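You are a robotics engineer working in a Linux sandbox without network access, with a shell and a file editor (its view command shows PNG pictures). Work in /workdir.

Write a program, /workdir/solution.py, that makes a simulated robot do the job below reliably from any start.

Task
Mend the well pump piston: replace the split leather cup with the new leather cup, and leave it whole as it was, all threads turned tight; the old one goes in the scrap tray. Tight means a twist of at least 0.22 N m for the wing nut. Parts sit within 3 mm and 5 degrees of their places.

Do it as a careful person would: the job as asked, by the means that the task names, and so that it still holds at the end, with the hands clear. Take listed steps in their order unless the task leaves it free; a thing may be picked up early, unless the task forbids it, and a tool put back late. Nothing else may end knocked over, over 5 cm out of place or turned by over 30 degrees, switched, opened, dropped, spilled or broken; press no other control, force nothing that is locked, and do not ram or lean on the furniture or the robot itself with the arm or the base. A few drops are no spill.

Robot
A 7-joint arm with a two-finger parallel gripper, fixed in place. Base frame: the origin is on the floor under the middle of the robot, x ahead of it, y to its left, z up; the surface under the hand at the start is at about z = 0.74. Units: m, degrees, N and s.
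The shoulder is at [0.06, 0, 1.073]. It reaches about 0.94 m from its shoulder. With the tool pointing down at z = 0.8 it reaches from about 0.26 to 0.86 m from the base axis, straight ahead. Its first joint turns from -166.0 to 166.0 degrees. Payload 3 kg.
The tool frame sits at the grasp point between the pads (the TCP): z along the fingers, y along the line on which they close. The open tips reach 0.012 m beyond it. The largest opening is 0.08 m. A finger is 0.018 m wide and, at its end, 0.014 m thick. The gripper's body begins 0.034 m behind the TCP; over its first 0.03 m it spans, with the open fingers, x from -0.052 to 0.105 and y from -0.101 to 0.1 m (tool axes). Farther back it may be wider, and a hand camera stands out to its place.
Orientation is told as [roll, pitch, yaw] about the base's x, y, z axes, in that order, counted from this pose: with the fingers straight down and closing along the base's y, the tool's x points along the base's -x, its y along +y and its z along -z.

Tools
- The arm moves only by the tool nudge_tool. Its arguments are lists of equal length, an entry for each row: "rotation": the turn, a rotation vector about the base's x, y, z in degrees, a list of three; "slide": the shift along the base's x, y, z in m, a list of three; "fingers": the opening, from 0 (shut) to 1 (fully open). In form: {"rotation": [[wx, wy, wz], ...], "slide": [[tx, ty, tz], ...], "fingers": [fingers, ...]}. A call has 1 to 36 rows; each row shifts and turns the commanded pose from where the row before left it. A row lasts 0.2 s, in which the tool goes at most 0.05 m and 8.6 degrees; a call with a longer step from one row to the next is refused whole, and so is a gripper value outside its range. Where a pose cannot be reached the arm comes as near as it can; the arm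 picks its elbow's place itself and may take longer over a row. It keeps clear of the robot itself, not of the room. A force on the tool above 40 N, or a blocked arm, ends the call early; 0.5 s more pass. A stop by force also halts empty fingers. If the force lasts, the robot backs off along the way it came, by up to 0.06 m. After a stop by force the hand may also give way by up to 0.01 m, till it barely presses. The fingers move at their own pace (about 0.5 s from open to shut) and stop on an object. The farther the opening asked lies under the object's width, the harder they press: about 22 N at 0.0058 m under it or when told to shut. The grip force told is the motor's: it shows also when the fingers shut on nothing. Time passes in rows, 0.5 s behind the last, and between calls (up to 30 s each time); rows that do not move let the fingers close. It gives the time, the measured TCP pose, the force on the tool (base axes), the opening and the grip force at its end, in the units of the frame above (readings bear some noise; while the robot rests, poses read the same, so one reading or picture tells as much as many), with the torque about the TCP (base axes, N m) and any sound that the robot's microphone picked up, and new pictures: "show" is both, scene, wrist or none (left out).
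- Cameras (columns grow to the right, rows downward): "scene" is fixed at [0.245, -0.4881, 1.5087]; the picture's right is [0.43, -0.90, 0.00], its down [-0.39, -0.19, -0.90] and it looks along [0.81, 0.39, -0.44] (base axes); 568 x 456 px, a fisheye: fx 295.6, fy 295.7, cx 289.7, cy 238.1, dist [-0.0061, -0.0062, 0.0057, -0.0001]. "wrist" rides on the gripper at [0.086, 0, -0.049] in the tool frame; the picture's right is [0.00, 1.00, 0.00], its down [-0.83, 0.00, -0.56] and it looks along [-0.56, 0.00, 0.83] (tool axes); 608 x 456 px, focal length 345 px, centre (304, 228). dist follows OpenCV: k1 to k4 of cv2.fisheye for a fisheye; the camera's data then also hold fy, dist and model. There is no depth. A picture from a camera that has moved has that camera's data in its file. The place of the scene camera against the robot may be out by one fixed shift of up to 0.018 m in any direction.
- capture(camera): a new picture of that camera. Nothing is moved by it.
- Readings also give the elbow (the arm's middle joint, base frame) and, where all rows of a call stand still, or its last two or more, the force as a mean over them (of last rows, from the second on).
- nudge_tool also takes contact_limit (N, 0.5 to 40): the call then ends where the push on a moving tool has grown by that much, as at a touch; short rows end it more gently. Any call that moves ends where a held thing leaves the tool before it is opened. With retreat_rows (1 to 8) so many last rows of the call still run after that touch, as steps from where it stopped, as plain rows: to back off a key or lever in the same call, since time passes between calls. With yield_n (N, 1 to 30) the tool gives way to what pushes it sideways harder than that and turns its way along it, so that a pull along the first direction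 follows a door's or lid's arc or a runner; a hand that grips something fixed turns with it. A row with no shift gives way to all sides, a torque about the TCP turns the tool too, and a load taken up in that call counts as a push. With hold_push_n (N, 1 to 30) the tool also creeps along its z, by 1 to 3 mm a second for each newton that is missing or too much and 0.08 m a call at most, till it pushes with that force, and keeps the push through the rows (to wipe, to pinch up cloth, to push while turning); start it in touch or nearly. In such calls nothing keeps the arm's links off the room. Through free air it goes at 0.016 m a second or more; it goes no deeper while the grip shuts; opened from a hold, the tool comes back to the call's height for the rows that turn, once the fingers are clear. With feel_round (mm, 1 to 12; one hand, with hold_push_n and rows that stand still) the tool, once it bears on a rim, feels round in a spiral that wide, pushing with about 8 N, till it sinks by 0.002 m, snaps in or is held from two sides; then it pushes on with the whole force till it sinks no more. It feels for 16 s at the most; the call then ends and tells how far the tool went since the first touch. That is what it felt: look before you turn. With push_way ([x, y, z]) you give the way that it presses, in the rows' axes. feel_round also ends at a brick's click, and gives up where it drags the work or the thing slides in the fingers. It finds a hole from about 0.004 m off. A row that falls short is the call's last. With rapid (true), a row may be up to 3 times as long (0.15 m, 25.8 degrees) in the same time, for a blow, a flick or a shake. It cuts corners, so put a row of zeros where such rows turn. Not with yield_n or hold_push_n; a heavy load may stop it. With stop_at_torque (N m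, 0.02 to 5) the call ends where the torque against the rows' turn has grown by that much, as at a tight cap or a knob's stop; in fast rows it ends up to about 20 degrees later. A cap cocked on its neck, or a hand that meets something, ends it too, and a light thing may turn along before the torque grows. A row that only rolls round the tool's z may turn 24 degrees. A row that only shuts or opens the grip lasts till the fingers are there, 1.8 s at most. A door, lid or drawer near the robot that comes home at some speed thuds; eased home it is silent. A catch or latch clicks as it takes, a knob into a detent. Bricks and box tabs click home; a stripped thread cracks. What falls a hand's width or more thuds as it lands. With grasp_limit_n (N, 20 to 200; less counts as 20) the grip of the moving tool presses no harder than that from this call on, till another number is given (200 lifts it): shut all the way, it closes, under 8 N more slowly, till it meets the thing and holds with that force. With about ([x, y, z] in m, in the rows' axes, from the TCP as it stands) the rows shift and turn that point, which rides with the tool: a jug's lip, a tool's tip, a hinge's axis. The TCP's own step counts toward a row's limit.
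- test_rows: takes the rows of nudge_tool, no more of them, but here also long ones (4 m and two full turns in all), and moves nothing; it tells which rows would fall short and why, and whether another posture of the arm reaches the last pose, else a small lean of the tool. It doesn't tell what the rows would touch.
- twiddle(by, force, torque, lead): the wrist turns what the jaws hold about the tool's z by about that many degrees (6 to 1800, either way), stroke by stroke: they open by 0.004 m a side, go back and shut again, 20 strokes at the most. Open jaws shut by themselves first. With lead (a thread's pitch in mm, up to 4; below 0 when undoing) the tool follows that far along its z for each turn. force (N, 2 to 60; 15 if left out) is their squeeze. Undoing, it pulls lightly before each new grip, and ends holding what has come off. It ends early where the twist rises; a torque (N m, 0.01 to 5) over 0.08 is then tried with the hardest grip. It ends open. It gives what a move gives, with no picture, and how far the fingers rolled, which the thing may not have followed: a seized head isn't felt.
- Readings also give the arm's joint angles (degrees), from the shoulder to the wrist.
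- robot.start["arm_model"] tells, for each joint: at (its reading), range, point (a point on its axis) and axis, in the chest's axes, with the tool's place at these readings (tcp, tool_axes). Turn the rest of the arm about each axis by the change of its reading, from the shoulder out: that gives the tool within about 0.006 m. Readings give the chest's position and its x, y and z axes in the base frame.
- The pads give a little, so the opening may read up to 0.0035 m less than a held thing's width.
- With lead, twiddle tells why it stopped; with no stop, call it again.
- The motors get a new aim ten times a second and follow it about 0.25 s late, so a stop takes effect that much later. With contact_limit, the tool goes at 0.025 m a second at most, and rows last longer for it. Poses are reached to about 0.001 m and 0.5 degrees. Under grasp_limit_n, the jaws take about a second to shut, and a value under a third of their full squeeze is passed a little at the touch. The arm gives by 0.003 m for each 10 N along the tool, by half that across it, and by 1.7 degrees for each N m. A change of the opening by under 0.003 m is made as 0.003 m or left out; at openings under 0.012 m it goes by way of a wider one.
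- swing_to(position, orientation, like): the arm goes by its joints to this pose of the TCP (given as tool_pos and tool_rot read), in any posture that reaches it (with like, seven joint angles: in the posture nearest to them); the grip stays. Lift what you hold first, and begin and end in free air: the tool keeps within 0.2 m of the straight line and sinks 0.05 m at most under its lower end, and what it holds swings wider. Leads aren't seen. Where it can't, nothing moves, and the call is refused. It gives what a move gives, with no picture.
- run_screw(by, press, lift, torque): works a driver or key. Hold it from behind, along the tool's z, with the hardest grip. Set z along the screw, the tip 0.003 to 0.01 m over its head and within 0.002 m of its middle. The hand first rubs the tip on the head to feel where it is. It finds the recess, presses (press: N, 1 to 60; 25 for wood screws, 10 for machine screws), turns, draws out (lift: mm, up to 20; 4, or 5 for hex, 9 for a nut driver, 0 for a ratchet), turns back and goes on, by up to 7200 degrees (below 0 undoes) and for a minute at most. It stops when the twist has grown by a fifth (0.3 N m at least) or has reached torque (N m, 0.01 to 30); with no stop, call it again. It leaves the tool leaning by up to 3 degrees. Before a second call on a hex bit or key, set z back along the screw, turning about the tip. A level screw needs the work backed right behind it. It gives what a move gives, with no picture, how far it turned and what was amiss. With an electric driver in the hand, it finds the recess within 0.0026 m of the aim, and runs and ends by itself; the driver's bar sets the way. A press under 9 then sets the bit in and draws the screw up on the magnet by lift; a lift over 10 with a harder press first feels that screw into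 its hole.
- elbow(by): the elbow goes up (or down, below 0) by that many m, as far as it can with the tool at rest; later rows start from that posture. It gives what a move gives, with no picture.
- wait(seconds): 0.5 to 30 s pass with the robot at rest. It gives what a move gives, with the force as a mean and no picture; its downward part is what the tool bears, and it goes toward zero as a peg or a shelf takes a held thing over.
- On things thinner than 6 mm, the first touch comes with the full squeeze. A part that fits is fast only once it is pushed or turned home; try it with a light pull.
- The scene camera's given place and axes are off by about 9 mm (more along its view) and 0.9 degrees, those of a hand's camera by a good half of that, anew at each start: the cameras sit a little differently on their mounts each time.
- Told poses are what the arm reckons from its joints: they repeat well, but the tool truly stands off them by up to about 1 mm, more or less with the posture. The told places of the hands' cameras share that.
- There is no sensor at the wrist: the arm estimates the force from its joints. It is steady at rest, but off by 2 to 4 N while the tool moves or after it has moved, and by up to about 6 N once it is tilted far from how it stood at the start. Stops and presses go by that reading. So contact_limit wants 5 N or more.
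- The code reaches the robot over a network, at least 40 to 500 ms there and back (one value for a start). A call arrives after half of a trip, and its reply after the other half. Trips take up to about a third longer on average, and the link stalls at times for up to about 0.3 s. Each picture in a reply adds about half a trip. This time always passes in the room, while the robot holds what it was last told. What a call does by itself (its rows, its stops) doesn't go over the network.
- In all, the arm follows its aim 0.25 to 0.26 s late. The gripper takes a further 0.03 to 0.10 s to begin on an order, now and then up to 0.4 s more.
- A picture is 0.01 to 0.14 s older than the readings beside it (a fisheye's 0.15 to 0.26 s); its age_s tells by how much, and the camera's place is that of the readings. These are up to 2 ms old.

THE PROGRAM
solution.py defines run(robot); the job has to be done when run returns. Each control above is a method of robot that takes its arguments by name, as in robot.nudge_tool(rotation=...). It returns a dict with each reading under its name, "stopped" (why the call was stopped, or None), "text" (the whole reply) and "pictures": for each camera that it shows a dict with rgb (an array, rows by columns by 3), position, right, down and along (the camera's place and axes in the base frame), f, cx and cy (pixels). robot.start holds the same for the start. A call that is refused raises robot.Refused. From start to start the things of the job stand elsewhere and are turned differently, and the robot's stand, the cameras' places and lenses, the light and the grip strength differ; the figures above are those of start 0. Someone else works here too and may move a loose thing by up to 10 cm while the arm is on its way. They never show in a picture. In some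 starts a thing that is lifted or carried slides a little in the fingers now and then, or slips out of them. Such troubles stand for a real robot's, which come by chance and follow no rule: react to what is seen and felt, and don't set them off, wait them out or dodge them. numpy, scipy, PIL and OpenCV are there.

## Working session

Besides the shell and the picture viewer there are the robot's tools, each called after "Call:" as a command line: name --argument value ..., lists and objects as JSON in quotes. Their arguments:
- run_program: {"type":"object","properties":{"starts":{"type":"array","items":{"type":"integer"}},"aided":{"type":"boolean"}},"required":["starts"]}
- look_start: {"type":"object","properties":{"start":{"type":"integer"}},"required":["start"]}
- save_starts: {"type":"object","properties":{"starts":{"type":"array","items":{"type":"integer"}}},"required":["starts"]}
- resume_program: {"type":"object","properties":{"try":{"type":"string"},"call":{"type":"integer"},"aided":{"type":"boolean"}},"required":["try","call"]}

Start 0 reads:
clock: 0.0
tool_pos: [0.5565, -0.0447, 1.1702]
tool_rot: [0.0, 0.0, 0.0]
contact_force: [0.0, 0.0, 0.0]
moment: [0.0, 0.0, 0.0]
finger_gap: 0.0801
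grasp_force: 0.1
joint angles: [-3.1, -11.4, -1.9, 116.7, -0.4, 74.7, -4.8]
elbow: [0.0781, -0.0042, 1.399]
chest position: [-0.0001, -0.0002, 1.073]
chest axes: [[1.0, 0.0, 0.0], [0.0, 1.0, 0.0], [0.0, 0.0, 1.0]]
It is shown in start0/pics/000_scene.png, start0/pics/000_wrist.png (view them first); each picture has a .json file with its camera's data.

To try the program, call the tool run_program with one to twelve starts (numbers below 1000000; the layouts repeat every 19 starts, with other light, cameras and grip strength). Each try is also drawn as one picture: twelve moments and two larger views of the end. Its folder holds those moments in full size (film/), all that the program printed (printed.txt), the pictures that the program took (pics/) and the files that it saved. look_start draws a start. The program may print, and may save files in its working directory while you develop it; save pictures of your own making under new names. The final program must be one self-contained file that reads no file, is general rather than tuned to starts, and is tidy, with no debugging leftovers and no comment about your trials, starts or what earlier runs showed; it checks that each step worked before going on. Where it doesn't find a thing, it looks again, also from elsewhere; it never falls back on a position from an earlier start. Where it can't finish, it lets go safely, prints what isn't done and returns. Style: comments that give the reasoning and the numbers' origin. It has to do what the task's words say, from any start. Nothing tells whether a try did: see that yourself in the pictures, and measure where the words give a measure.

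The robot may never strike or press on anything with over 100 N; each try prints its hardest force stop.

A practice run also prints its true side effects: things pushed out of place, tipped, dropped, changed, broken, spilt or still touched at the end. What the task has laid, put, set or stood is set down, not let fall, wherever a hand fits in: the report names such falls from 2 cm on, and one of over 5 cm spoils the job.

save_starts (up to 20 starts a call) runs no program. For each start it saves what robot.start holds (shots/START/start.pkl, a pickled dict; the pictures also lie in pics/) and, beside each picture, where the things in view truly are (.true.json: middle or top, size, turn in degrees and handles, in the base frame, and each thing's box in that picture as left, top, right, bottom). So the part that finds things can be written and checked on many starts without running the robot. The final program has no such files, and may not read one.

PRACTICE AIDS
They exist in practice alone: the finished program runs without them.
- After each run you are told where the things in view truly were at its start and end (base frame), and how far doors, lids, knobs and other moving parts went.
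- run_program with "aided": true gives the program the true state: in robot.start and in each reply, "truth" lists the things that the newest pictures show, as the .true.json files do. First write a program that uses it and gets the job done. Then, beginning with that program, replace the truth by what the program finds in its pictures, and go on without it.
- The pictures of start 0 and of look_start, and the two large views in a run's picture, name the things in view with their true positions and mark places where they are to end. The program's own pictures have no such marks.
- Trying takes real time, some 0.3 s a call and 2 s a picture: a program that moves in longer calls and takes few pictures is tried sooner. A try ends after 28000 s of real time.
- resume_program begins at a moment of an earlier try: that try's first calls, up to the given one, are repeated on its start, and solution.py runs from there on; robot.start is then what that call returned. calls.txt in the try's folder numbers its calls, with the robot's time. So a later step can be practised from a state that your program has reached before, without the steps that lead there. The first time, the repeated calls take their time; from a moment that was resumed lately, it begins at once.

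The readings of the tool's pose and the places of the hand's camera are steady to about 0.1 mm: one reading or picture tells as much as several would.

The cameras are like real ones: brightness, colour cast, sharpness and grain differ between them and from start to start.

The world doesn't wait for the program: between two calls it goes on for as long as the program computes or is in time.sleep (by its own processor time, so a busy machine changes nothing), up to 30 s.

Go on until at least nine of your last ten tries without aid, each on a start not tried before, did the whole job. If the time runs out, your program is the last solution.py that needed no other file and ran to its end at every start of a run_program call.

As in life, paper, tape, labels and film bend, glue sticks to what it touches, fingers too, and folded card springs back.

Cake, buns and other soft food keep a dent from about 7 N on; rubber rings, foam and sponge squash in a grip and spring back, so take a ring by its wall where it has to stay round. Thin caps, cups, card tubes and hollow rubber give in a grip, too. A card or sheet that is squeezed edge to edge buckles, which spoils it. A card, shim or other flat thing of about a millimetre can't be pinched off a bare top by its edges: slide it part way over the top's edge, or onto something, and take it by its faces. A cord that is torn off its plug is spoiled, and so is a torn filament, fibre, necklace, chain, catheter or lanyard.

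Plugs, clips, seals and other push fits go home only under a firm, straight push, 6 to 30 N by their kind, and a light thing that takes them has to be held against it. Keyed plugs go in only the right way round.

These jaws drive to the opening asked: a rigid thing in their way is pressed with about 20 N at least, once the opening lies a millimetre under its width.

```bash
cd /workdir; ls -laR . | head -50; cat start0/pics/*.json
```

```text
.:
total 16
drwxr-xr-x  4 agent agent 4096 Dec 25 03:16 .
drwxr-xr-x 22 root  root  4096 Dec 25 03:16 ..
drwxr-xr-x  2 agent agent 4096 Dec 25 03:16 pics
drwxr-xr-x  3 agent agent 4096 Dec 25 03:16 start0

./pics:
total 8
drwxr-xr-x 2 agent agent 4096 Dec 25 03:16 .
drwxr-xr-x 4 agent agent 4096 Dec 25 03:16 ..

./start0:
total 12
drwxr-xr-x 3 agent agent 4096 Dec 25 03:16 .
drwxr-xr-x 4 agent agent 4096 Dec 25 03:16 ..
drwxr-xr-x 2 agent agent 4096 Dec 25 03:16 pics

./start0/pics:
total 780
drwxr-xr-x 2 agent agent   4096 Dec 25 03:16 .
drwxr-xr-x 3 agent agent   4096 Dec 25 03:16 ..
-rw-r--r-- 1 agent agent    273 Jan  1  1970 000_scene.json
-rw-r--r-- 1 agent agent 416172 Jan  1  1970 000_scene.png
-rw-r--r-- 1 agent agent    195 Jan  1  1970 000_wrist.json
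-rw-r--r-- 1 agent agent 363113 Jan  1  1970 000_wrist.png
{"position": [0.245, -0.4881, 1.5087], "right": [0.432, -0.9019, 0.0], "down": [-0.3946, -0.189, -0.8992], "along": [0.811, 0.3885, -0.4375], "f": 295.6, "cx": 289.7, "cy": 238.1, "fy": 295.7, "dist": [-0.0061, -0.0062, 0.0057, -0.0001], "model": "fisheye", "age_s": 0.209}{"position": [0.4714, -0.0458, 1.2188], "right": [0.0013, 1.0, 0.0004], "down": [0.826, -0.0013, 0.5637], "along": [0.5637, -0.0005, -0.826], "f": 345.3, "cx": 304.0, "cy": 228.0, "age_s": 0.044}
```

View /workdir/start0/pics/000_scene.png

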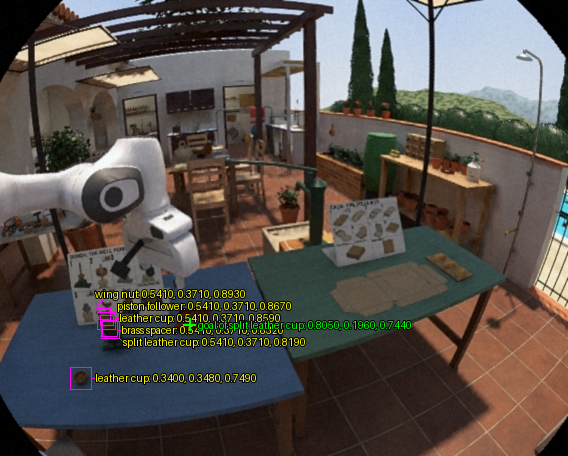

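View /workdir/start0/pics/000_wrist.png

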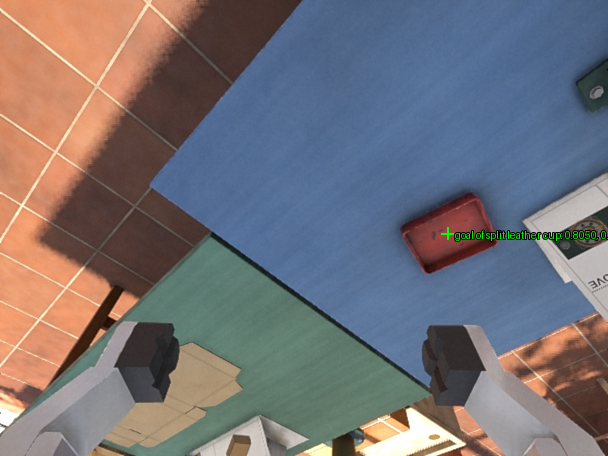

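Call:
save_starts --starts '[0,1,2,3,4,5,6,7,8,9,10,11,12,13,14,15,16,17,18]'

```text
shots/0: start.pkl, pics/000_scene.true.json, pics/000_wrist.true.json
shots/1: start.pkl, pics/000_scene.true.json, pics/000_wrist.true.json
shots/2: start.pkl, pics/000_scene.true.json, pics/000_wrist.true.json
shots/3: start.pkl, pics/000_scene.true.json, pics/000_wrist.true.json
shots/4: start.pkl, pics/000_scene.true.json, pics/000_wrist.true.json
shots/5: start.pkl, pics/000_scene.true.json, pics/000_wrist.true.json
shots/6: start.pkl, pics/000_scene.true.json, pics/000_wrist.true.json
shots/7: start.pkl, pics/000_scene.true.json, pics/000_wrist.true.json
shots/8: start.pkl, pics/000_scene.true.json, pics/000_wrist.true.json
shots/9: start.pkl, pics/000_scene.true.json, pics/000_wrist.true.json
shots/10: start.pkl, pics/000_scene.true.json, pics/000_wrist.true.json
shots/11: start.pkl, pics/000_scene.true.json, pics/000_wrist.true.json
shots/12: start.pkl, pics/000_scene.true.json, pics/000_wrist.true.json
shots/13: start.pkl, pics/000_scene.true.json, pics/000_wrist.true.json
shots/14: start.pkl, pics/000_scene.true.json, pics/000_wrist.true.json
shots/15: start.pkl, pics/000_scene.true.json, pics/000_wrist.true.json
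shots/16: start.pkl, pics/000_scene.true.json, pics/000_wrist.true.json
shots/17: start.pkl, pics/000_scene.true.json, pics/000_wrist.true.json
shots/18: start.pkl, pics/000_scene.true.json, pics/000_wrist.true.json
```

```bash
cd /workdir; ls -R shots | head -30; cat shots/0/pics/*.true.json; nproc; free -g; python3 -c "import cv2,scipy,numpy,sys;print(cv2.__version__,scipy.__version__,numpy.__version__,sys.version)"; pip list 2>/dev/null
```

```text
shots:
0
1
10
11
12
13
14
15
16
17
18
2
3
4
5
6
7
8
9

shots/0:
pics
start.pkl

shots/0/pics:
000_scene.json
000_scene.png
000_scene.true.json
000_wrist.json
{"time_s": 0.0, "things": [{"name": "leather cup", "centre": [0.34, 0.348, 0.749], "size": [0.057, 0.056, 0.018], "yaw": -173.0, "tilt": 0, "foot_top_z": [0.74, 0.758], "box": [70, 367, 91, 389]}, {"name": "brass spacer", "centre": [0.541, 0.371, 0.832], "size": [0.047, 0.047, 0.036], "yaw": -45.0, "tilt": 0, "foot_top_z": [0.814, 0.85], "box": [102, 320, 117, 336]}, {"name": "leather cup", "centre": [0.541, 0.371, 0.859], "size": [0.057, 0.056, 0.018], "yaw": -45.0, "tilt": 0, "foot_top_z": [0.85, 0.868], "box": [97, 312, 115, 329]}, {"name": "piston follower", "centre": [0.541, 0.371, 0.867], "size": [0.047, 0.047, 0.026], "yaw": -45.0, "tilt": 0, "foot_top_z": [0.854, 0.88], "box": [100, 315, 113, 325]}, {"name": "wing nut", "centre": [0.541, 0.371, 0.893], "size": [0.053, 0.024, 0.026], "yaw": -45.0, "tilt": 0, "foot_top_z": [0.88, 0.905], "box": [95, 308, 110, 319]}, {"name": "split leather cup", "centre": [0.541, 0.371, 0.819], "size": [0.057, 0.056, 0.018], "yaw": -45.0, "tilt": 0, "foot_top_z": [0.81, 0.828], "box": [101, 321, 119, 338]}, {"name": "scrap tray", "top": [0.805, 0.196, 0.744], "size": [0.124, 0.104], "yaw": -56.0}]}{"time_s": 0.0, "things": [{"name":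 "leather cup", "centre": [0.34, 0.348, 0.749], "size": [0.057, 0.056, 0.018], "yaw": -173.0, "tilt": 0, "foot_top_z": [0.74, 0.758]}, {"name": "brass spacer", "centre": [0.541, 0.371, 0.832], "size": [0.047, 0.047, 0.036], "yaw": -45.0, "tilt": 0, "foot_top_z": [0.814, 0.85]}, {"name": "leather cup", "centre": [0.541, 0.371, 0.859], "size": [0.057, 0.056, 0.018], "yaw": -45.0, "tilt": 0, "foot_top_z": [0.85, 0.868]}, {"name": "piston follower", "centre": [0.541, 0.371, 0.867], "size": [0.047, 0.047, 0.026], "yaw": -45.0, "tilt": 0, "foot_top_z": [0.854, 0.88]}, {"name": "wing nut", "centre": [0.541, 0.371, 0.893], "size": [0.053, 0.024, 0.026], "yaw": -45.0, "tilt": 0, "foot_top_z": [0.88, 0.905]}, {"name": "split leather cup", "centre": [0.541, 0.371, 0.819], "size": [0.057, 0.056, 0.018], "yaw": -45.0, "tilt": 0, "foot_top_z": [0.81, 0.828]}, {"name": "scrap tray", "top": [0.805, 0.196, 0.744], "size": [0.124, 0.104], "yaw": -56.0}]}2
               total        used        free      shared  buff/cache   available
Mem:               3           0           3           0           0           3
Swap:              0           0           0
4.12.0 1.16.1 2.3.5 3.13.15 (main, Aug  5 2026, 12:25:43) [GCC 15.3.0]
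```

```bash
cd /workdir; cat > dump.py <<'E'
import pickle,json,numpy as np
for s in range(19):
    st=pickle.load(open(f'shots/{s}/start.pkl','rb'))
    if s==0:
        for k,v in st.items():
            if k=='pictures':
                for c,p in v.items(): print(c,{a:(b if a!='rgb' else b.shape) for a,b in p.items()})
            else: print(k,v)
    t=json.load(open(f'shots/{s}/pics/000_scene.true.json'))['things']
    print('---',s,st['tool_pos'],st['tool_rot'],st['pictures']['scene']['position'],st['pictures']['scene']['along'], st['pictures']['scene']['rgb'].shape, st['pictures']['wrist']['rgb'].shape,st['pictures']['wrist']['f'])
    for x in t: print('   ',x['name'],x.get('centre',x.get('top')),x['size'],x['yaw'],x.get('foot_top_z'))
E
python3 dump.py
```

```text
stopped None
text clock: 0.0
tool_pos: [0.5565, -0.0447, 1.1702]
tool_rot: [0.0, 0.0, 0.0]
contact_force: [0.0, 0.0, 0.0]
moment: [0.0, 0.0, 0.0]
finger_gap: 0.0801
grasp_force: 0.1
joint angles: [-3.1, -11.4, -1.9, 116.7, -0.4, 74.7, -4.8]
elbow: [0.0781, -0.0042, 1.399]
chest position: [-0.0001, -0.0002, 1.073]
chest axes: [[1.0, 0.0, 0.0], [0.0, 1.0, 0.0], [0.0, 0.0, 1.0]]
clock 0.0
tool_pos [0.5565, -0.0447, 1.1702]
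tool_rot [0.0, 0.0, 0.0]
contact_force [0.0, 0.0, 0.0]
moment [0.0, 0.0, 0.0]
finger_gap 0.0801
grasp_force 0.1
joint angles [-3.1, -11.4, -1.9, 116.7, -0.4, 74.7, -4.8]
elbow [0.0781, -0.0042, 1.399]
chest position [-0.0001, -0.0002, 1.073]
chest axes [[1.0, 0.0, 0.0], [0.0, 1.0, 0.0], [0.0, 0.0, 1.0]]
scene {'position': array([ 0.245 , -0.4881,  1.5087]), 'right': array([ 0.432 , -0.9019,  0.    ]), 'down': array([-0.3946, -0.189 , -0.8992]), 'along': array([ 0.811 ,  0.3885, -0.4375]), 'f': 295.6, 'cx': 289.7, 'cy': 238.1, 'fy': 295.7, 'dist': array([-0.0061, -0.0062,  0.0057, -0.0001]), 'model': 'fisheye', 'age_s': 0.209, 'rgb': (456, 568, 3)}
wrist {'position': array([ 0.4714, -0.0458,  1.2188]), 'right': array([1.3e-03, 1.0e+00, 4.0e-04]), 'down': array([ 0.826 , -0.0013,  0.5637]), 'along': array([ 5.637e-01, -5.000e-04, -8.260e-01]), 'f': 345.3, 'cx': 304.0, 'cy': 228.0, 'age_s': 0.044, 'rgb': (456, 608, 3)}
arm_model {'at': [-3.13, -11.4, -1.85, 116.71, -0.38, 74.71, -4.81], 'range': [[-164.0, 164.0], [-99.0, 99.0], [-164.0, 164.0], [6.0, 174.0], [-164.0, 164.0], [-33.0, 179.0], [-209.0, 119.0]], 'point': [[0.06, 0.0, 0.0], [0.06, 0.0, 0.0], [-0.0024, 0.0034, 0.3098], [0.0782, -0.0037, 0.3261], [0.4689, -0.0373, 0.3042], [0.4689, -0.0373, 0.3042], [0.5565, -0.0447, 0.1972]], 'axis': [[0.0, 0.0, 1.0], [0.0545, 0.9985, 0.0], [-0.1974, 0.0108, 0.9803], [0.0861, 0.9963, 0.0064], [0.961, -0.0814, -0.2641], [0.0844, 0.9964, 0.0], [-0.0004, 0.0, -1.0]], 'slides': [False, False, False, False, False, False, False], 'tcp': [0.5565, -0.0447, 0.0972], 'tool_axes': [[-1.0, 0.0005, 0.0004], [0.0005, 1.0, 0.0], [-0.0004, 0.0, -1.0]]}
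--- 0 [0.5565, -0.0447, 1.1702] [0.0, 0.0, 0.0] [ 0.245  -0.4881  1.5087] [ 0.811   0.3885 -0.4375] (456, 568, 3) (456, 608, 3) 345.3
    leather cup [0.34, 0.348, 0.749] [0.057, 0.056, 0.018] -173.0 [0.74, 0.758]
    brass spacer [0.541, 0.371, 0.832] [0.047, 0.047, 0.036] -45.0 [0.814, 0.85]
    leather cup [0.541, 0.371, 0.859] [0.057, 0.056, 0.018] -45.0 [0.85, 0.868]
    piston follower [0.541, 0.371, 0.867] [0.047, 0.047, 0.026] -45.0 [0.854, 0.88]
    wing nut [0.541, 0.371, 0.893] [0.053, 0.024, 0.026] -45.0 [0.88, 0.905]
    split leather cup [0.541, 0.371, 0.819] [0.057, 0.056, 0.018] -45.0 [0.81, 0.828]
    scrap tray [0.805, 0.196, 0.744] [0.124, 0.104] -56.0 None
--- 1 [0.3796, 0.0193, 1.159] [0.0, -0.2, 0.0] [0.071  0.4952 1.3402] [ 0.6823 -0.1587 -0.7137] (456, 568, 3) (456, 608, 3) 345.3
    leather cup [0.842, 0.093, 0.749] [0.057, 0.056, 0.018] -116.0 [0.74, 0.758]
    brass spacer [0.745, 0.03, 0.832] [0.047, 0.047, 0.036] -90.0 [0.814, 0.85]
    leather cup [0.745, 0.03, 0.859] [0.057, 0.056, 0.018] -90.0 [0.85, 0.868]
    piston follower [0.745, 0.03, 0.867] [0.047, 0.047, 0.026] -90.0 [0.854, 0.88]
    wing nut [0.745, 0.03, 0.893] [0.053, 0.024, 0.026] -90.0 [0.88, 0.905]
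    split leather cup [0.745, 0.03, 0.819] [0.057, 0.056, 0.018] -90.0 [0.81, 0.828]
    scrap tray [0.784, -0.27, 0.744] [0.124, 0.104] -115.0 None
--- 2 [0.3317, 0.3323, 1.161] [0.0, 0.0, 0.0] [ 0.0763 -0.4934  1.3477] [ 0.8546  0.2142 -0.4731] (456, 568, 3) (456, 608, 3) 345.3
    leather cup [0.619, 0.302, 0.749] [0.057, 0.056, 0.018] 143.0 [0.74, 0.758]
    brass spacer [0.541, 0.371, 0.832] [0.047, 0.047, 0.036] -45.0 [0.814, 0.85]
    leather cup [0.541, 0.371, 0.859] [0.057, 0.056, 0.018] -45.0 [0.85, 0.868]
    piston follower [0.541, 0.371, 0.867] [0.047, 0.047, 0.026] -45.0 [0.854, 0.88]
    wing nut [0.541, 0.371, 0.893] [0.053, 0.024, 0.026] -45.0 [0.88, 0.905]
    split leather cup [0.541, 0.371, 0.819] [0.057, 0.056, 0.018] -45.0 [0.81, 0.828]
    scrap tray [0.716, 0.167, 0.744] [0.124, 0.104] -29.0 None
--- 3 [0.5226, 0.1948, 1.0892] [0.0, 0.0, -0.1] [0.0703 0.6551 1.4997] [ 0.6608  0.1682 -0.7315] (456, 568, 3) (456, 608, 3) 345.3
    leather cup [0.476, 0.528, 0.749] [0.057, 0.056, 0.018] -122.0 [0.74, 0.758]
    brass spacer [0.47, 0.442, 0.832] [0.047, 0.047, 0.036] -45.0 [0.814, 0.85]
    leather cup [0.47, 0.442, 0.859] [0.057, 0.056, 0.018] -45.0 [0.85, 0.868]
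    piston follower [0.47, 0.442, 0.867] [0.047, 0.047, 0.026] -45.0 [0.854, 0.88]
    wing nut [0.47, 0.442, 0.893] [0.053, 0.024, 0.026] -45.0 [0.88, 0.905]
    split leather cup [0.47, 0.442, 0.819] [0.057, 0.056, 0.018] -45.0 [0.81, 0.828]
    scrap tray [0.592, 0.201, 0.744] [0.124, 0.104] -54.0 None
    scrap tray [0.592, 0.201, 0.752] [0.13, 0.11, 0.025] -54.0 [0.74, 0.765]
--- 4 [0.4687, -0.1245, 1.0907] [0.1, 0.0, 0.0] [ 0.0741 -0.5115  1.3468] [ 0.7801 -0.3754 -0.5005] (456, 568, 3) (456, 608, 3) 345.3
    leather cup [0.758, 0.097, 0.749] [0.057, 0.056, 0.018] 136.0 [0.74, 0.758]
    brass spacer [0.745, -0.02, 0.832] [0.047, 0.047, 0.036] -90.0 [0.814, 0.85]
    leather cup [0.745, -0.02, 0.859] [0.057, 0.056, 0.018] -90.0 [0.85, 0.868]
    piston follower [0.745, -0.02, 0.867] [0.047, 0.047, 0.026] -90.0 [0.854, 0.88]
    wing nut [0.745, -0.02, 0.893] [0.053, 0.024, 0.026] -90.0 [0.88, 0.905]
    split leather cup [0.745, -0.02, 0.819] [0.057, 0.056, 0.018] -90.0 [0.81, 0.828]
    scrap tray [0.814, -0.335, 0.744] [0.124, 0.104] -106.0 None
--- 5 [0.1252, 0.4307, 1.0965] [0.0, 0.0, 0.0] [0.4043 0.6298 1.4993] [ 0.1391 -0.6535 -0.744 ] (456, 568, 3) (456, 608, 3) 345.3
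    leather cup [0.303, 0.583, 0.749] [0.057, 0.056, 0.018] -23.0 [0.74, 0.758]
    brass spacer [0.506, 0.477, 0.832] [0.047, 0.047, 0.036] -45.0 [0.814, 0.85]
    leather cup [0.506, 0.477, 0.859] [0.057, 0.056, 0.018] -45.0 [0.85, 0.868]
    piston follower [0.506, 0.477, 0.867] [0.047, 0.047, 0.026] -45.0 [0.854, 0.88]
    wing nut [0.506, 0.477, 0.893] [0.053, 0.024, 0.026] -45.0 [0.88, 0.905]
    split leather cup [0.506, 0.477, 0.819] [0.057, 0.056, 0.018] -45.0 [0.81, 0.828]
    scrap tray [0.677, 0.304, 0.744] [0.124, 0.104] -47.0 None
--- 6 [0.2951, 0.3849, 1.1489] [0.0, 0.1, 0.0] [ 0.2501 -0.4938  1.3613] [ 0.9794  0.1998 -0.0292] (456, 568, 3) (456, 608, 3) 345.3
    leather cup [0.507, 0.52, 0.749] [0.057, 0.056, 0.018] -117.0 [0.74, 0.758]
    brass spacer [0.647, 0.407, 0.832] [0.047, 0.047, 0.036] -45.0 [0.814, 0.85]
    leather cup [0.647, 0.407, 0.859] [0.057, 0.056, 0.018] -45.0 [0.85, 0.868]
    piston follower [0.647, 0.407, 0.867] [0.047, 0.047, 0.026] -45.0 [0.854, 0.88]
    wing nut [0.647, 0.407, 0.893] [0.053, 0.024, 0.026] -45.0 [0.88, 0.905]
    split leather cup [0.647, 0.407, 0.819] [0.057, 0.056, 0.018] -45.0 [0.81, 0.828]
    scrap tray [0.762, 0.21, 0.744] [0.124, 0.104] -23.0 None
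--- 7 [0.3632, 0.3489, 1.1218] [0.0, 0.0, 0.0] [0.4133 0.6396 1.4965] [ 0.4324 -0.3354 -0.837 ] (456, 568, 3) (456, 608, 3) 345.3
    leather cup [0.483, 0.59, 0.749] [0.057, 0.056, 0.018] 100.0 [0.74, 0.758]
    brass spacer [0.576, 0.548, 0.832] [0.047, 0.047, 0.036] -45.0 [0.814, 0.85]
    leather cup [0.576, 0.548, 0.859] [0.057, 0.056, 0.018] -45.0 [0.85, 0.868]
    piston follower [0.576, 0.548, 0.867] [0.047, 0.047, 0.026] -45.0 [0.854, 0.88]
    wing nut [0.576, 0.548, 0.893] [0.053, 0.024, 0.026] -45.0 [0.88, 0.905]
    split leather cup [0.576, 0.548, 0.819] [0.057, 0.056, 0.018] -45.0 [0.81, 0.828]
    scrap tray [0.766, 0.382, 0.744] [0.124, 0.104] -43.0 None
--- 8 [-0.05, 0.3876, 1.152] [-0.1, 0.0, 0.0] [0.217  0.6327 1.4969] [-0.0972 -0.5622 -0.8213] (456, 568, 3) (456, 608, 3) 345.3
    leather cup [-0.003, 0.682, 0.749] [0.057, 0.056, 0.018] 165.0 [0.74, 0.758]
    brass spacer [0.12, 0.595, 0.832] [0.047, 0.047, 0.036] 0.0 [0.814, 0.85]
    leather cup [0.12, 0.595, 0.859] [0.057, 0.056, 0.018] 0.0 [0.85, 0.868]
    piston follower [0.12, 0.595, 0.867] [0.047, 0.047, 0.026] 0.0 [0.854, 0.88]
    wing nut [0.12, 0.595, 0.893] [0.053, 0.024, 0.026] 0.0 [0.88, 0.905]
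    split leather cup [0.12, 0.595, 0.819] [0.057, 0.056, 0.018] 0.0 [0.81, 0.828]
    scrap tray [0.352, 0.599, 0.744] [0.124, 0.104] 4.0 None
--- 9 [0.3136, 0.2593, 1.1739] [0.0, 0.0, 0.0] [0.2344 0.623  1.3588] [ 0.4671 -0.877  -0.1126] (456, 568, 3) (456, 608, 3) 345.3
    leather cup [0.546, 0.556, 0.749] [0.057, 0.056, 0.018] -162.0 [0.74, 0.758]
    brass spacer [0.647, 0.477, 0.832] [0.047, 0.047, 0.036] -45.0 [0.814, 0.85]
    leather cup [0.647, 0.477, 0.859] [0.057, 0.056, 0.018] -45.0 [0.85, 0.868]
    piston follower [0.647, 0.477, 0.867] [0.047, 0.047, 0.026] -45.0 [0.854, 0.88]
    wing nut [0.647, 0.477, 0.893] [0.053, 0.024, 0.026] -45.0 [0.88, 0.905]
    split leather cup [0.647, 0.477, 0.819] [0.057, 0.056, 0.018] -45.0 [0.81, 0.828]
    scrap tray [0.832, 0.264, 0.744] [0.124, 0.104] -48.0 None
--- 10 [0.2675, 0.464, 1.1474] [-0.1, 0.0, 0.1] [0.226  0.6414 1.4933] [ 0.1963 -0.2804 -0.9396] (456, 568, 3) (456, 608, 3) 345.3
    leather cup [0.472, 0.418, 0.749] [0.057, 0.056, 0.018] 142.0 [0.74, 0.758]
    brass spacer [0.576, 0.407, 0.832] [0.047, 0.047, 0.036] -45.0 [0.814, 0.85]
    leather cup [0.576, 0.407, 0.859] [0.057, 0.056, 0.018] -45.0 [0.85, 0.868]
    piston follower [0.576, 0.407, 0.867] [0.047, 0.047, 0.026] -45.0 [0.854, 0.88]
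    wing nut [0.576, 0.407, 0.893] [0.053, 0.024, 0.026] -45.0 [0.88, 0.905]
    split leather cup [0.576, 0.407, 0.819] [0.057, 0.056, 0.018] -45.0 [0.81, 0.828]
    scrap tray [0.794, 0.233, 0.744] [0.124, 0.104] -38.0 None
--- 11 [0.2862, 0.3916, 1.1235] [0.0, 0.0, 0.0] [0.3967 0.6194 1.3615] [-0.1085 -0.9939 -0.0197] (456, 568, 3) (456, 608, 3) 345.3
    leather cup [0.481, 0.233, 0.749] [0.057, 0.056, 0.018] 153.0 [0.74, 0.758]
    brass spacer [0.576, 0.406, 0.832] [0.047, 0.047, 0.036] -45.0 [0.814, 0.85]
    leather cup [0.576, 0.406, 0.859] [0.057, 0.056, 0.018] -45.0 [0.85, 0.868]
    piston follower [0.576, 0.406, 0.867] [0.047, 0.047, 0.026] -45.0 [0.854, 0.88]
    wing nut [0.576, 0.406, 0.893] [0.053, 0.024, 0.026] -45.0 [0.88, 0.905]
    split leather cup [0.576, 0.406, 0.819] [0.057, 0.056, 0.018] -45.0 [0.81, 0.828]
    scrap tray [0.641, 0.173, 0.744] [0.124, 0.104] -41.0 None
--- 12 [0.3945, 0.1145, 1.104] [0.1, 0.0, 0.0] [0.3957 0.6295 1.3396] [-0.1372 -0.6655 -0.7337] (456, 568, 3) (456, 608, 3) 345.3
    leather cup [0.544, 0.512, 0.749] [0.057, 0.056, 0.018] 124.0 [0.74, 0.758]
    brass spacer [0.541, 0.371, 0.832] [0.047, 0.047, 0.036] -45.0 [0.814, 0.85]
    leather cup [0.541, 0.371, 0.859] [0.057, 0.056, 0.018] -45.0 [0.85, 0.868]
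    piston follower [0.541, 0.371, 0.867] [0.047, 0.047, 0.026] -45.0 [0.854, 0.88]
    wing nut [0.541, 0.371, 0.893] [0.053, 0.024, 0.026] -45.0 [0.88, 0.905]
    split leather cup [0.541, 0.371, 0.819] [0.057, 0.056, 0.018] -45.0 [0.81, 0.828]
    scrap tray [0.687, 0.249, 0.744] [0.124, 0.104] -68.0 None
--- 13 [0.1214, -0.4269, 1.1194] [0.0, 0.0, 0.1] [ 0.3878 -0.6537  1.3341] [-0.3949 -0.1192 -0.911 ] (456, 568, 3) (456, 608, 3) 345.3
    leather cup [0.494, -0.43, 0.749] [0.057, 0.056, 0.018] -89.0 [0.74, 0.758]
    brass spacer [0.442, -0.399, 0.832] [0.047, 0.047, 0.036] -135.0 [0.814, 0.85]
    leather cup [0.442, -0.399, 0.859] [0.057, 0.056, 0.018] -135.0 [0.85, 0.868]
    piston follower [0.442, -0.399, 0.867] [0.047, 0.047, 0.026] -135.0 [0.854, 0.88]
    wing nut [0.442, -0.399, 0.893] [0.053, 0.024, 0.026] -135.0 [0.88, 0.905]
    split leather cup [0.442, -0.399, 0.819] [0.057, 0.056, 0.018] -135.0 [0.81, 0.828]
    scrap tray [0.276, -0.462, 0.744] [0.124, 0.104] -99.0 None
    scrap tray [0.276, -0.462, 0.752] [0.13, 0.11, 0.025] -99.0 [0.74, 0.765]
--- 14 [0.4823, 0.2049, 1.1034] [0.0, 0.0, 0.0] [0.0666 0.6247 1.3566] [ 0.5384 -0.8231 -0.181 ] (456, 568, 3) (456, 608, 3) 345.3
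    leather cup [0.712, 0.043, 0.749] [0.057, 0.056, 0.018] -130.0 [0.74, 0.758]
    brass spacer [0.645, 0.03, 0.832] [0.047, 0.047, 0.036] -90.0 [0.814, 0.85]
    leather cup [0.645, 0.03, 0.859] [0.057, 0.056, 0.018] -90.0 [0.85, 0.868]
    piston follower [0.645, 0.03, 0.867] [0.047, 0.047, 0.026] -90.0 [0.854, 0.88]
    wing nut [0.645, 0.03, 0.893] [0.053, 0.024, 0.026] -90.0 [0.88, 0.905]
    split leather cup [0.645, 0.03, 0.819] [0.057, 0.056, 0.018] -90.0 [0.81, 0.828]
    scrap tray [0.597, -0.159, 0.744] [0.124, 0.104] -110.0 None
--- 15 [0.4083, 0.2513, 1.1321] [0.0, 0.0, 0.0] [ 0.0682 -0.6422  1.4986] [ 0.5901  0.2518 -0.767 ] (456, 568, 3) (456, 608, 3) 345.3
    leather cup [0.45, 0.55, 0.749] [0.057, 0.056, 0.018] -101.0 [0.74, 0.758]
    brass spacer [0.576, 0.477, 0.832] [0.047, 0.047, 0.036] -45.0 [0.814, 0.85]
    leather cup [0.576, 0.477, 0.859] [0.057, 0.056, 0.018] -45.0 [0.85, 0.868]
    piston follower [0.576, 0.477, 0.867] [0.047, 0.047, 0.026] -45.0 [0.854, 0.88]
    wing nut [0.576, 0.477, 0.893] [0.053, 0.024, 0.026] -45.0 [0.88, 0.905]
    split leather cup [0.576, 0.477, 0.819] [0.057, 0.056, 0.018] -45.0 [0.81, 0.828]
    scrap tray [0.721, 0.214, 0.744] [0.124, 0.104] -78.0 None
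--- 16 [0.3691, 0.3408, 1.1594] [0.0, 0.0, 0.0] [ 0.0797 -0.4953  1.5154] [ 0.9628  0.1545 -0.2215] (456, 568, 3) (456, 608, 3) 345.3
    leather cup [0.653, 0.028, 0.749] [0.057, 0.056, 0.018] 22.0 [0.74, 0.758]
    brass spacer [0.795, -0.02, 0.832] [0.047, 0.047, 0.036] -90.0 [0.814, 0.85]
    leather cup [0.795, -0.02, 0.859] [0.057, 0.056, 0.018] -90.0 [0.85, 0.868]
    piston follower [0.795, -0.02, 0.867] [0.047, 0.047, 0.026] -90.0 [0.854, 0.88]
    wing nut [0.795, -0.02, 0.893] [0.053, 0.024, 0.026] -90.0 [0.88, 0.905]
    split leather cup [0.795, -0.02, 0.819] [0.057, 0.056, 0.018] -90.0 [0.81, 0.828]
    scrap tray [0.723, -0.169, 0.744] [0.124, 0.104] -51.0 None
--- 17 [0.4793, 0.075, 1.1563] [0.0, 0.0, 0.0] [0.2332 0.6372 1.4975] [ 0.4298 -0.4164 -0.8012] (456, 568, 3) (456, 608, 3) 345.3
    leather cup [0.283, 0.58, 0.749] [0.057, 0.056, 0.018] 178.0 [0.74, 0.758]
    brass spacer [0.435, 0.477, 0.832] [0.047, 0.047, 0.036] -45.0 [0.814, 0.85]
    leather cup [0.435, 0.477, 0.859] [0.057, 0.056, 0.018] -45.0 [0.85, 0.868]
    piston follower [0.435, 0.477, 0.867] [0.047, 0.047, 0.026] -45.0 [0.854, 0.88]
    wing nut [0.435, 0.477, 0.893] [0.053, 0.024, 0.026] -45.0 [0.88, 0.905]
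    split leather cup [0.435, 0.477, 0.819] [0.057, 0.056, 0.018] -45.0 [0.81, 0.828]
    scrap tray [0.68, 0.363, 0.744] [0.124, 0.104] -35.0 None
--- 18 [0.1629, 0.5138, 1.156] [0.0, 0.0, 0.0] [ 0.237  -0.6273  1.3501] [ 0.5521  0.7347 -0.3942] (456, 568, 3) (456, 608, 3) 345.3
    leather cup [0.504, 0.308, 0.749] [0.057, 0.056, 0.018] -97.0 [0.74, 0.758]
    brass spacer [0.506, 0.406, 0.832] [0.047, 0.047, 0.036] -45.0 [0.814, 0.85]
    leather cup [0.506, 0.406, 0.859] [0.057, 0.056, 0.018] -45.0 [0.85, 0.868]
    piston follower [0.506, 0.406, 0.867] [0.047, 0.047, 0.026] -45.0 [0.854, 0.88]
    wing nut [0.506, 0.406, 0.893] [0.053, 0.024, 0.026] -45.0 [0.88, 0.905]
    split leather cup [0.506, 0.406, 0.819] [0.057, 0.056, 0.018] -45.0 [0.81, 0.828]
    scrap tray [0.657, 0.231, 0.744] [0.124, 0.104] -65.0 None
```

```bash
cd /workdir; cat > mont.py <<'E'
import pickle,numpy as np,cv2
for cam in ('scene','wrist'):
  for part in (0,1):
    ims=[]
    for s in range(part*10,min(19,part*10+10)):
        st=pickle.load(open(f'shots/{s}/start.pkl','rb'))
        im=cv2.resize(st['pictures'][cam]['rgb'][:,:,::-1],(500,390)).copy()
        cv2.putText(im,str(s),(5,25),0,0.9,(0,255,255),2)
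        ims.append(im)
    while len(ims)<12: ims.append(ims[0]*0)
    cv2.imwrite(f'm_{cam}{part}.png',np.vstack([np.hstack(ims[i:i+4]) for i in range(0,12,4)]))
E
python3 mont.py
```

```text
(no output)
```

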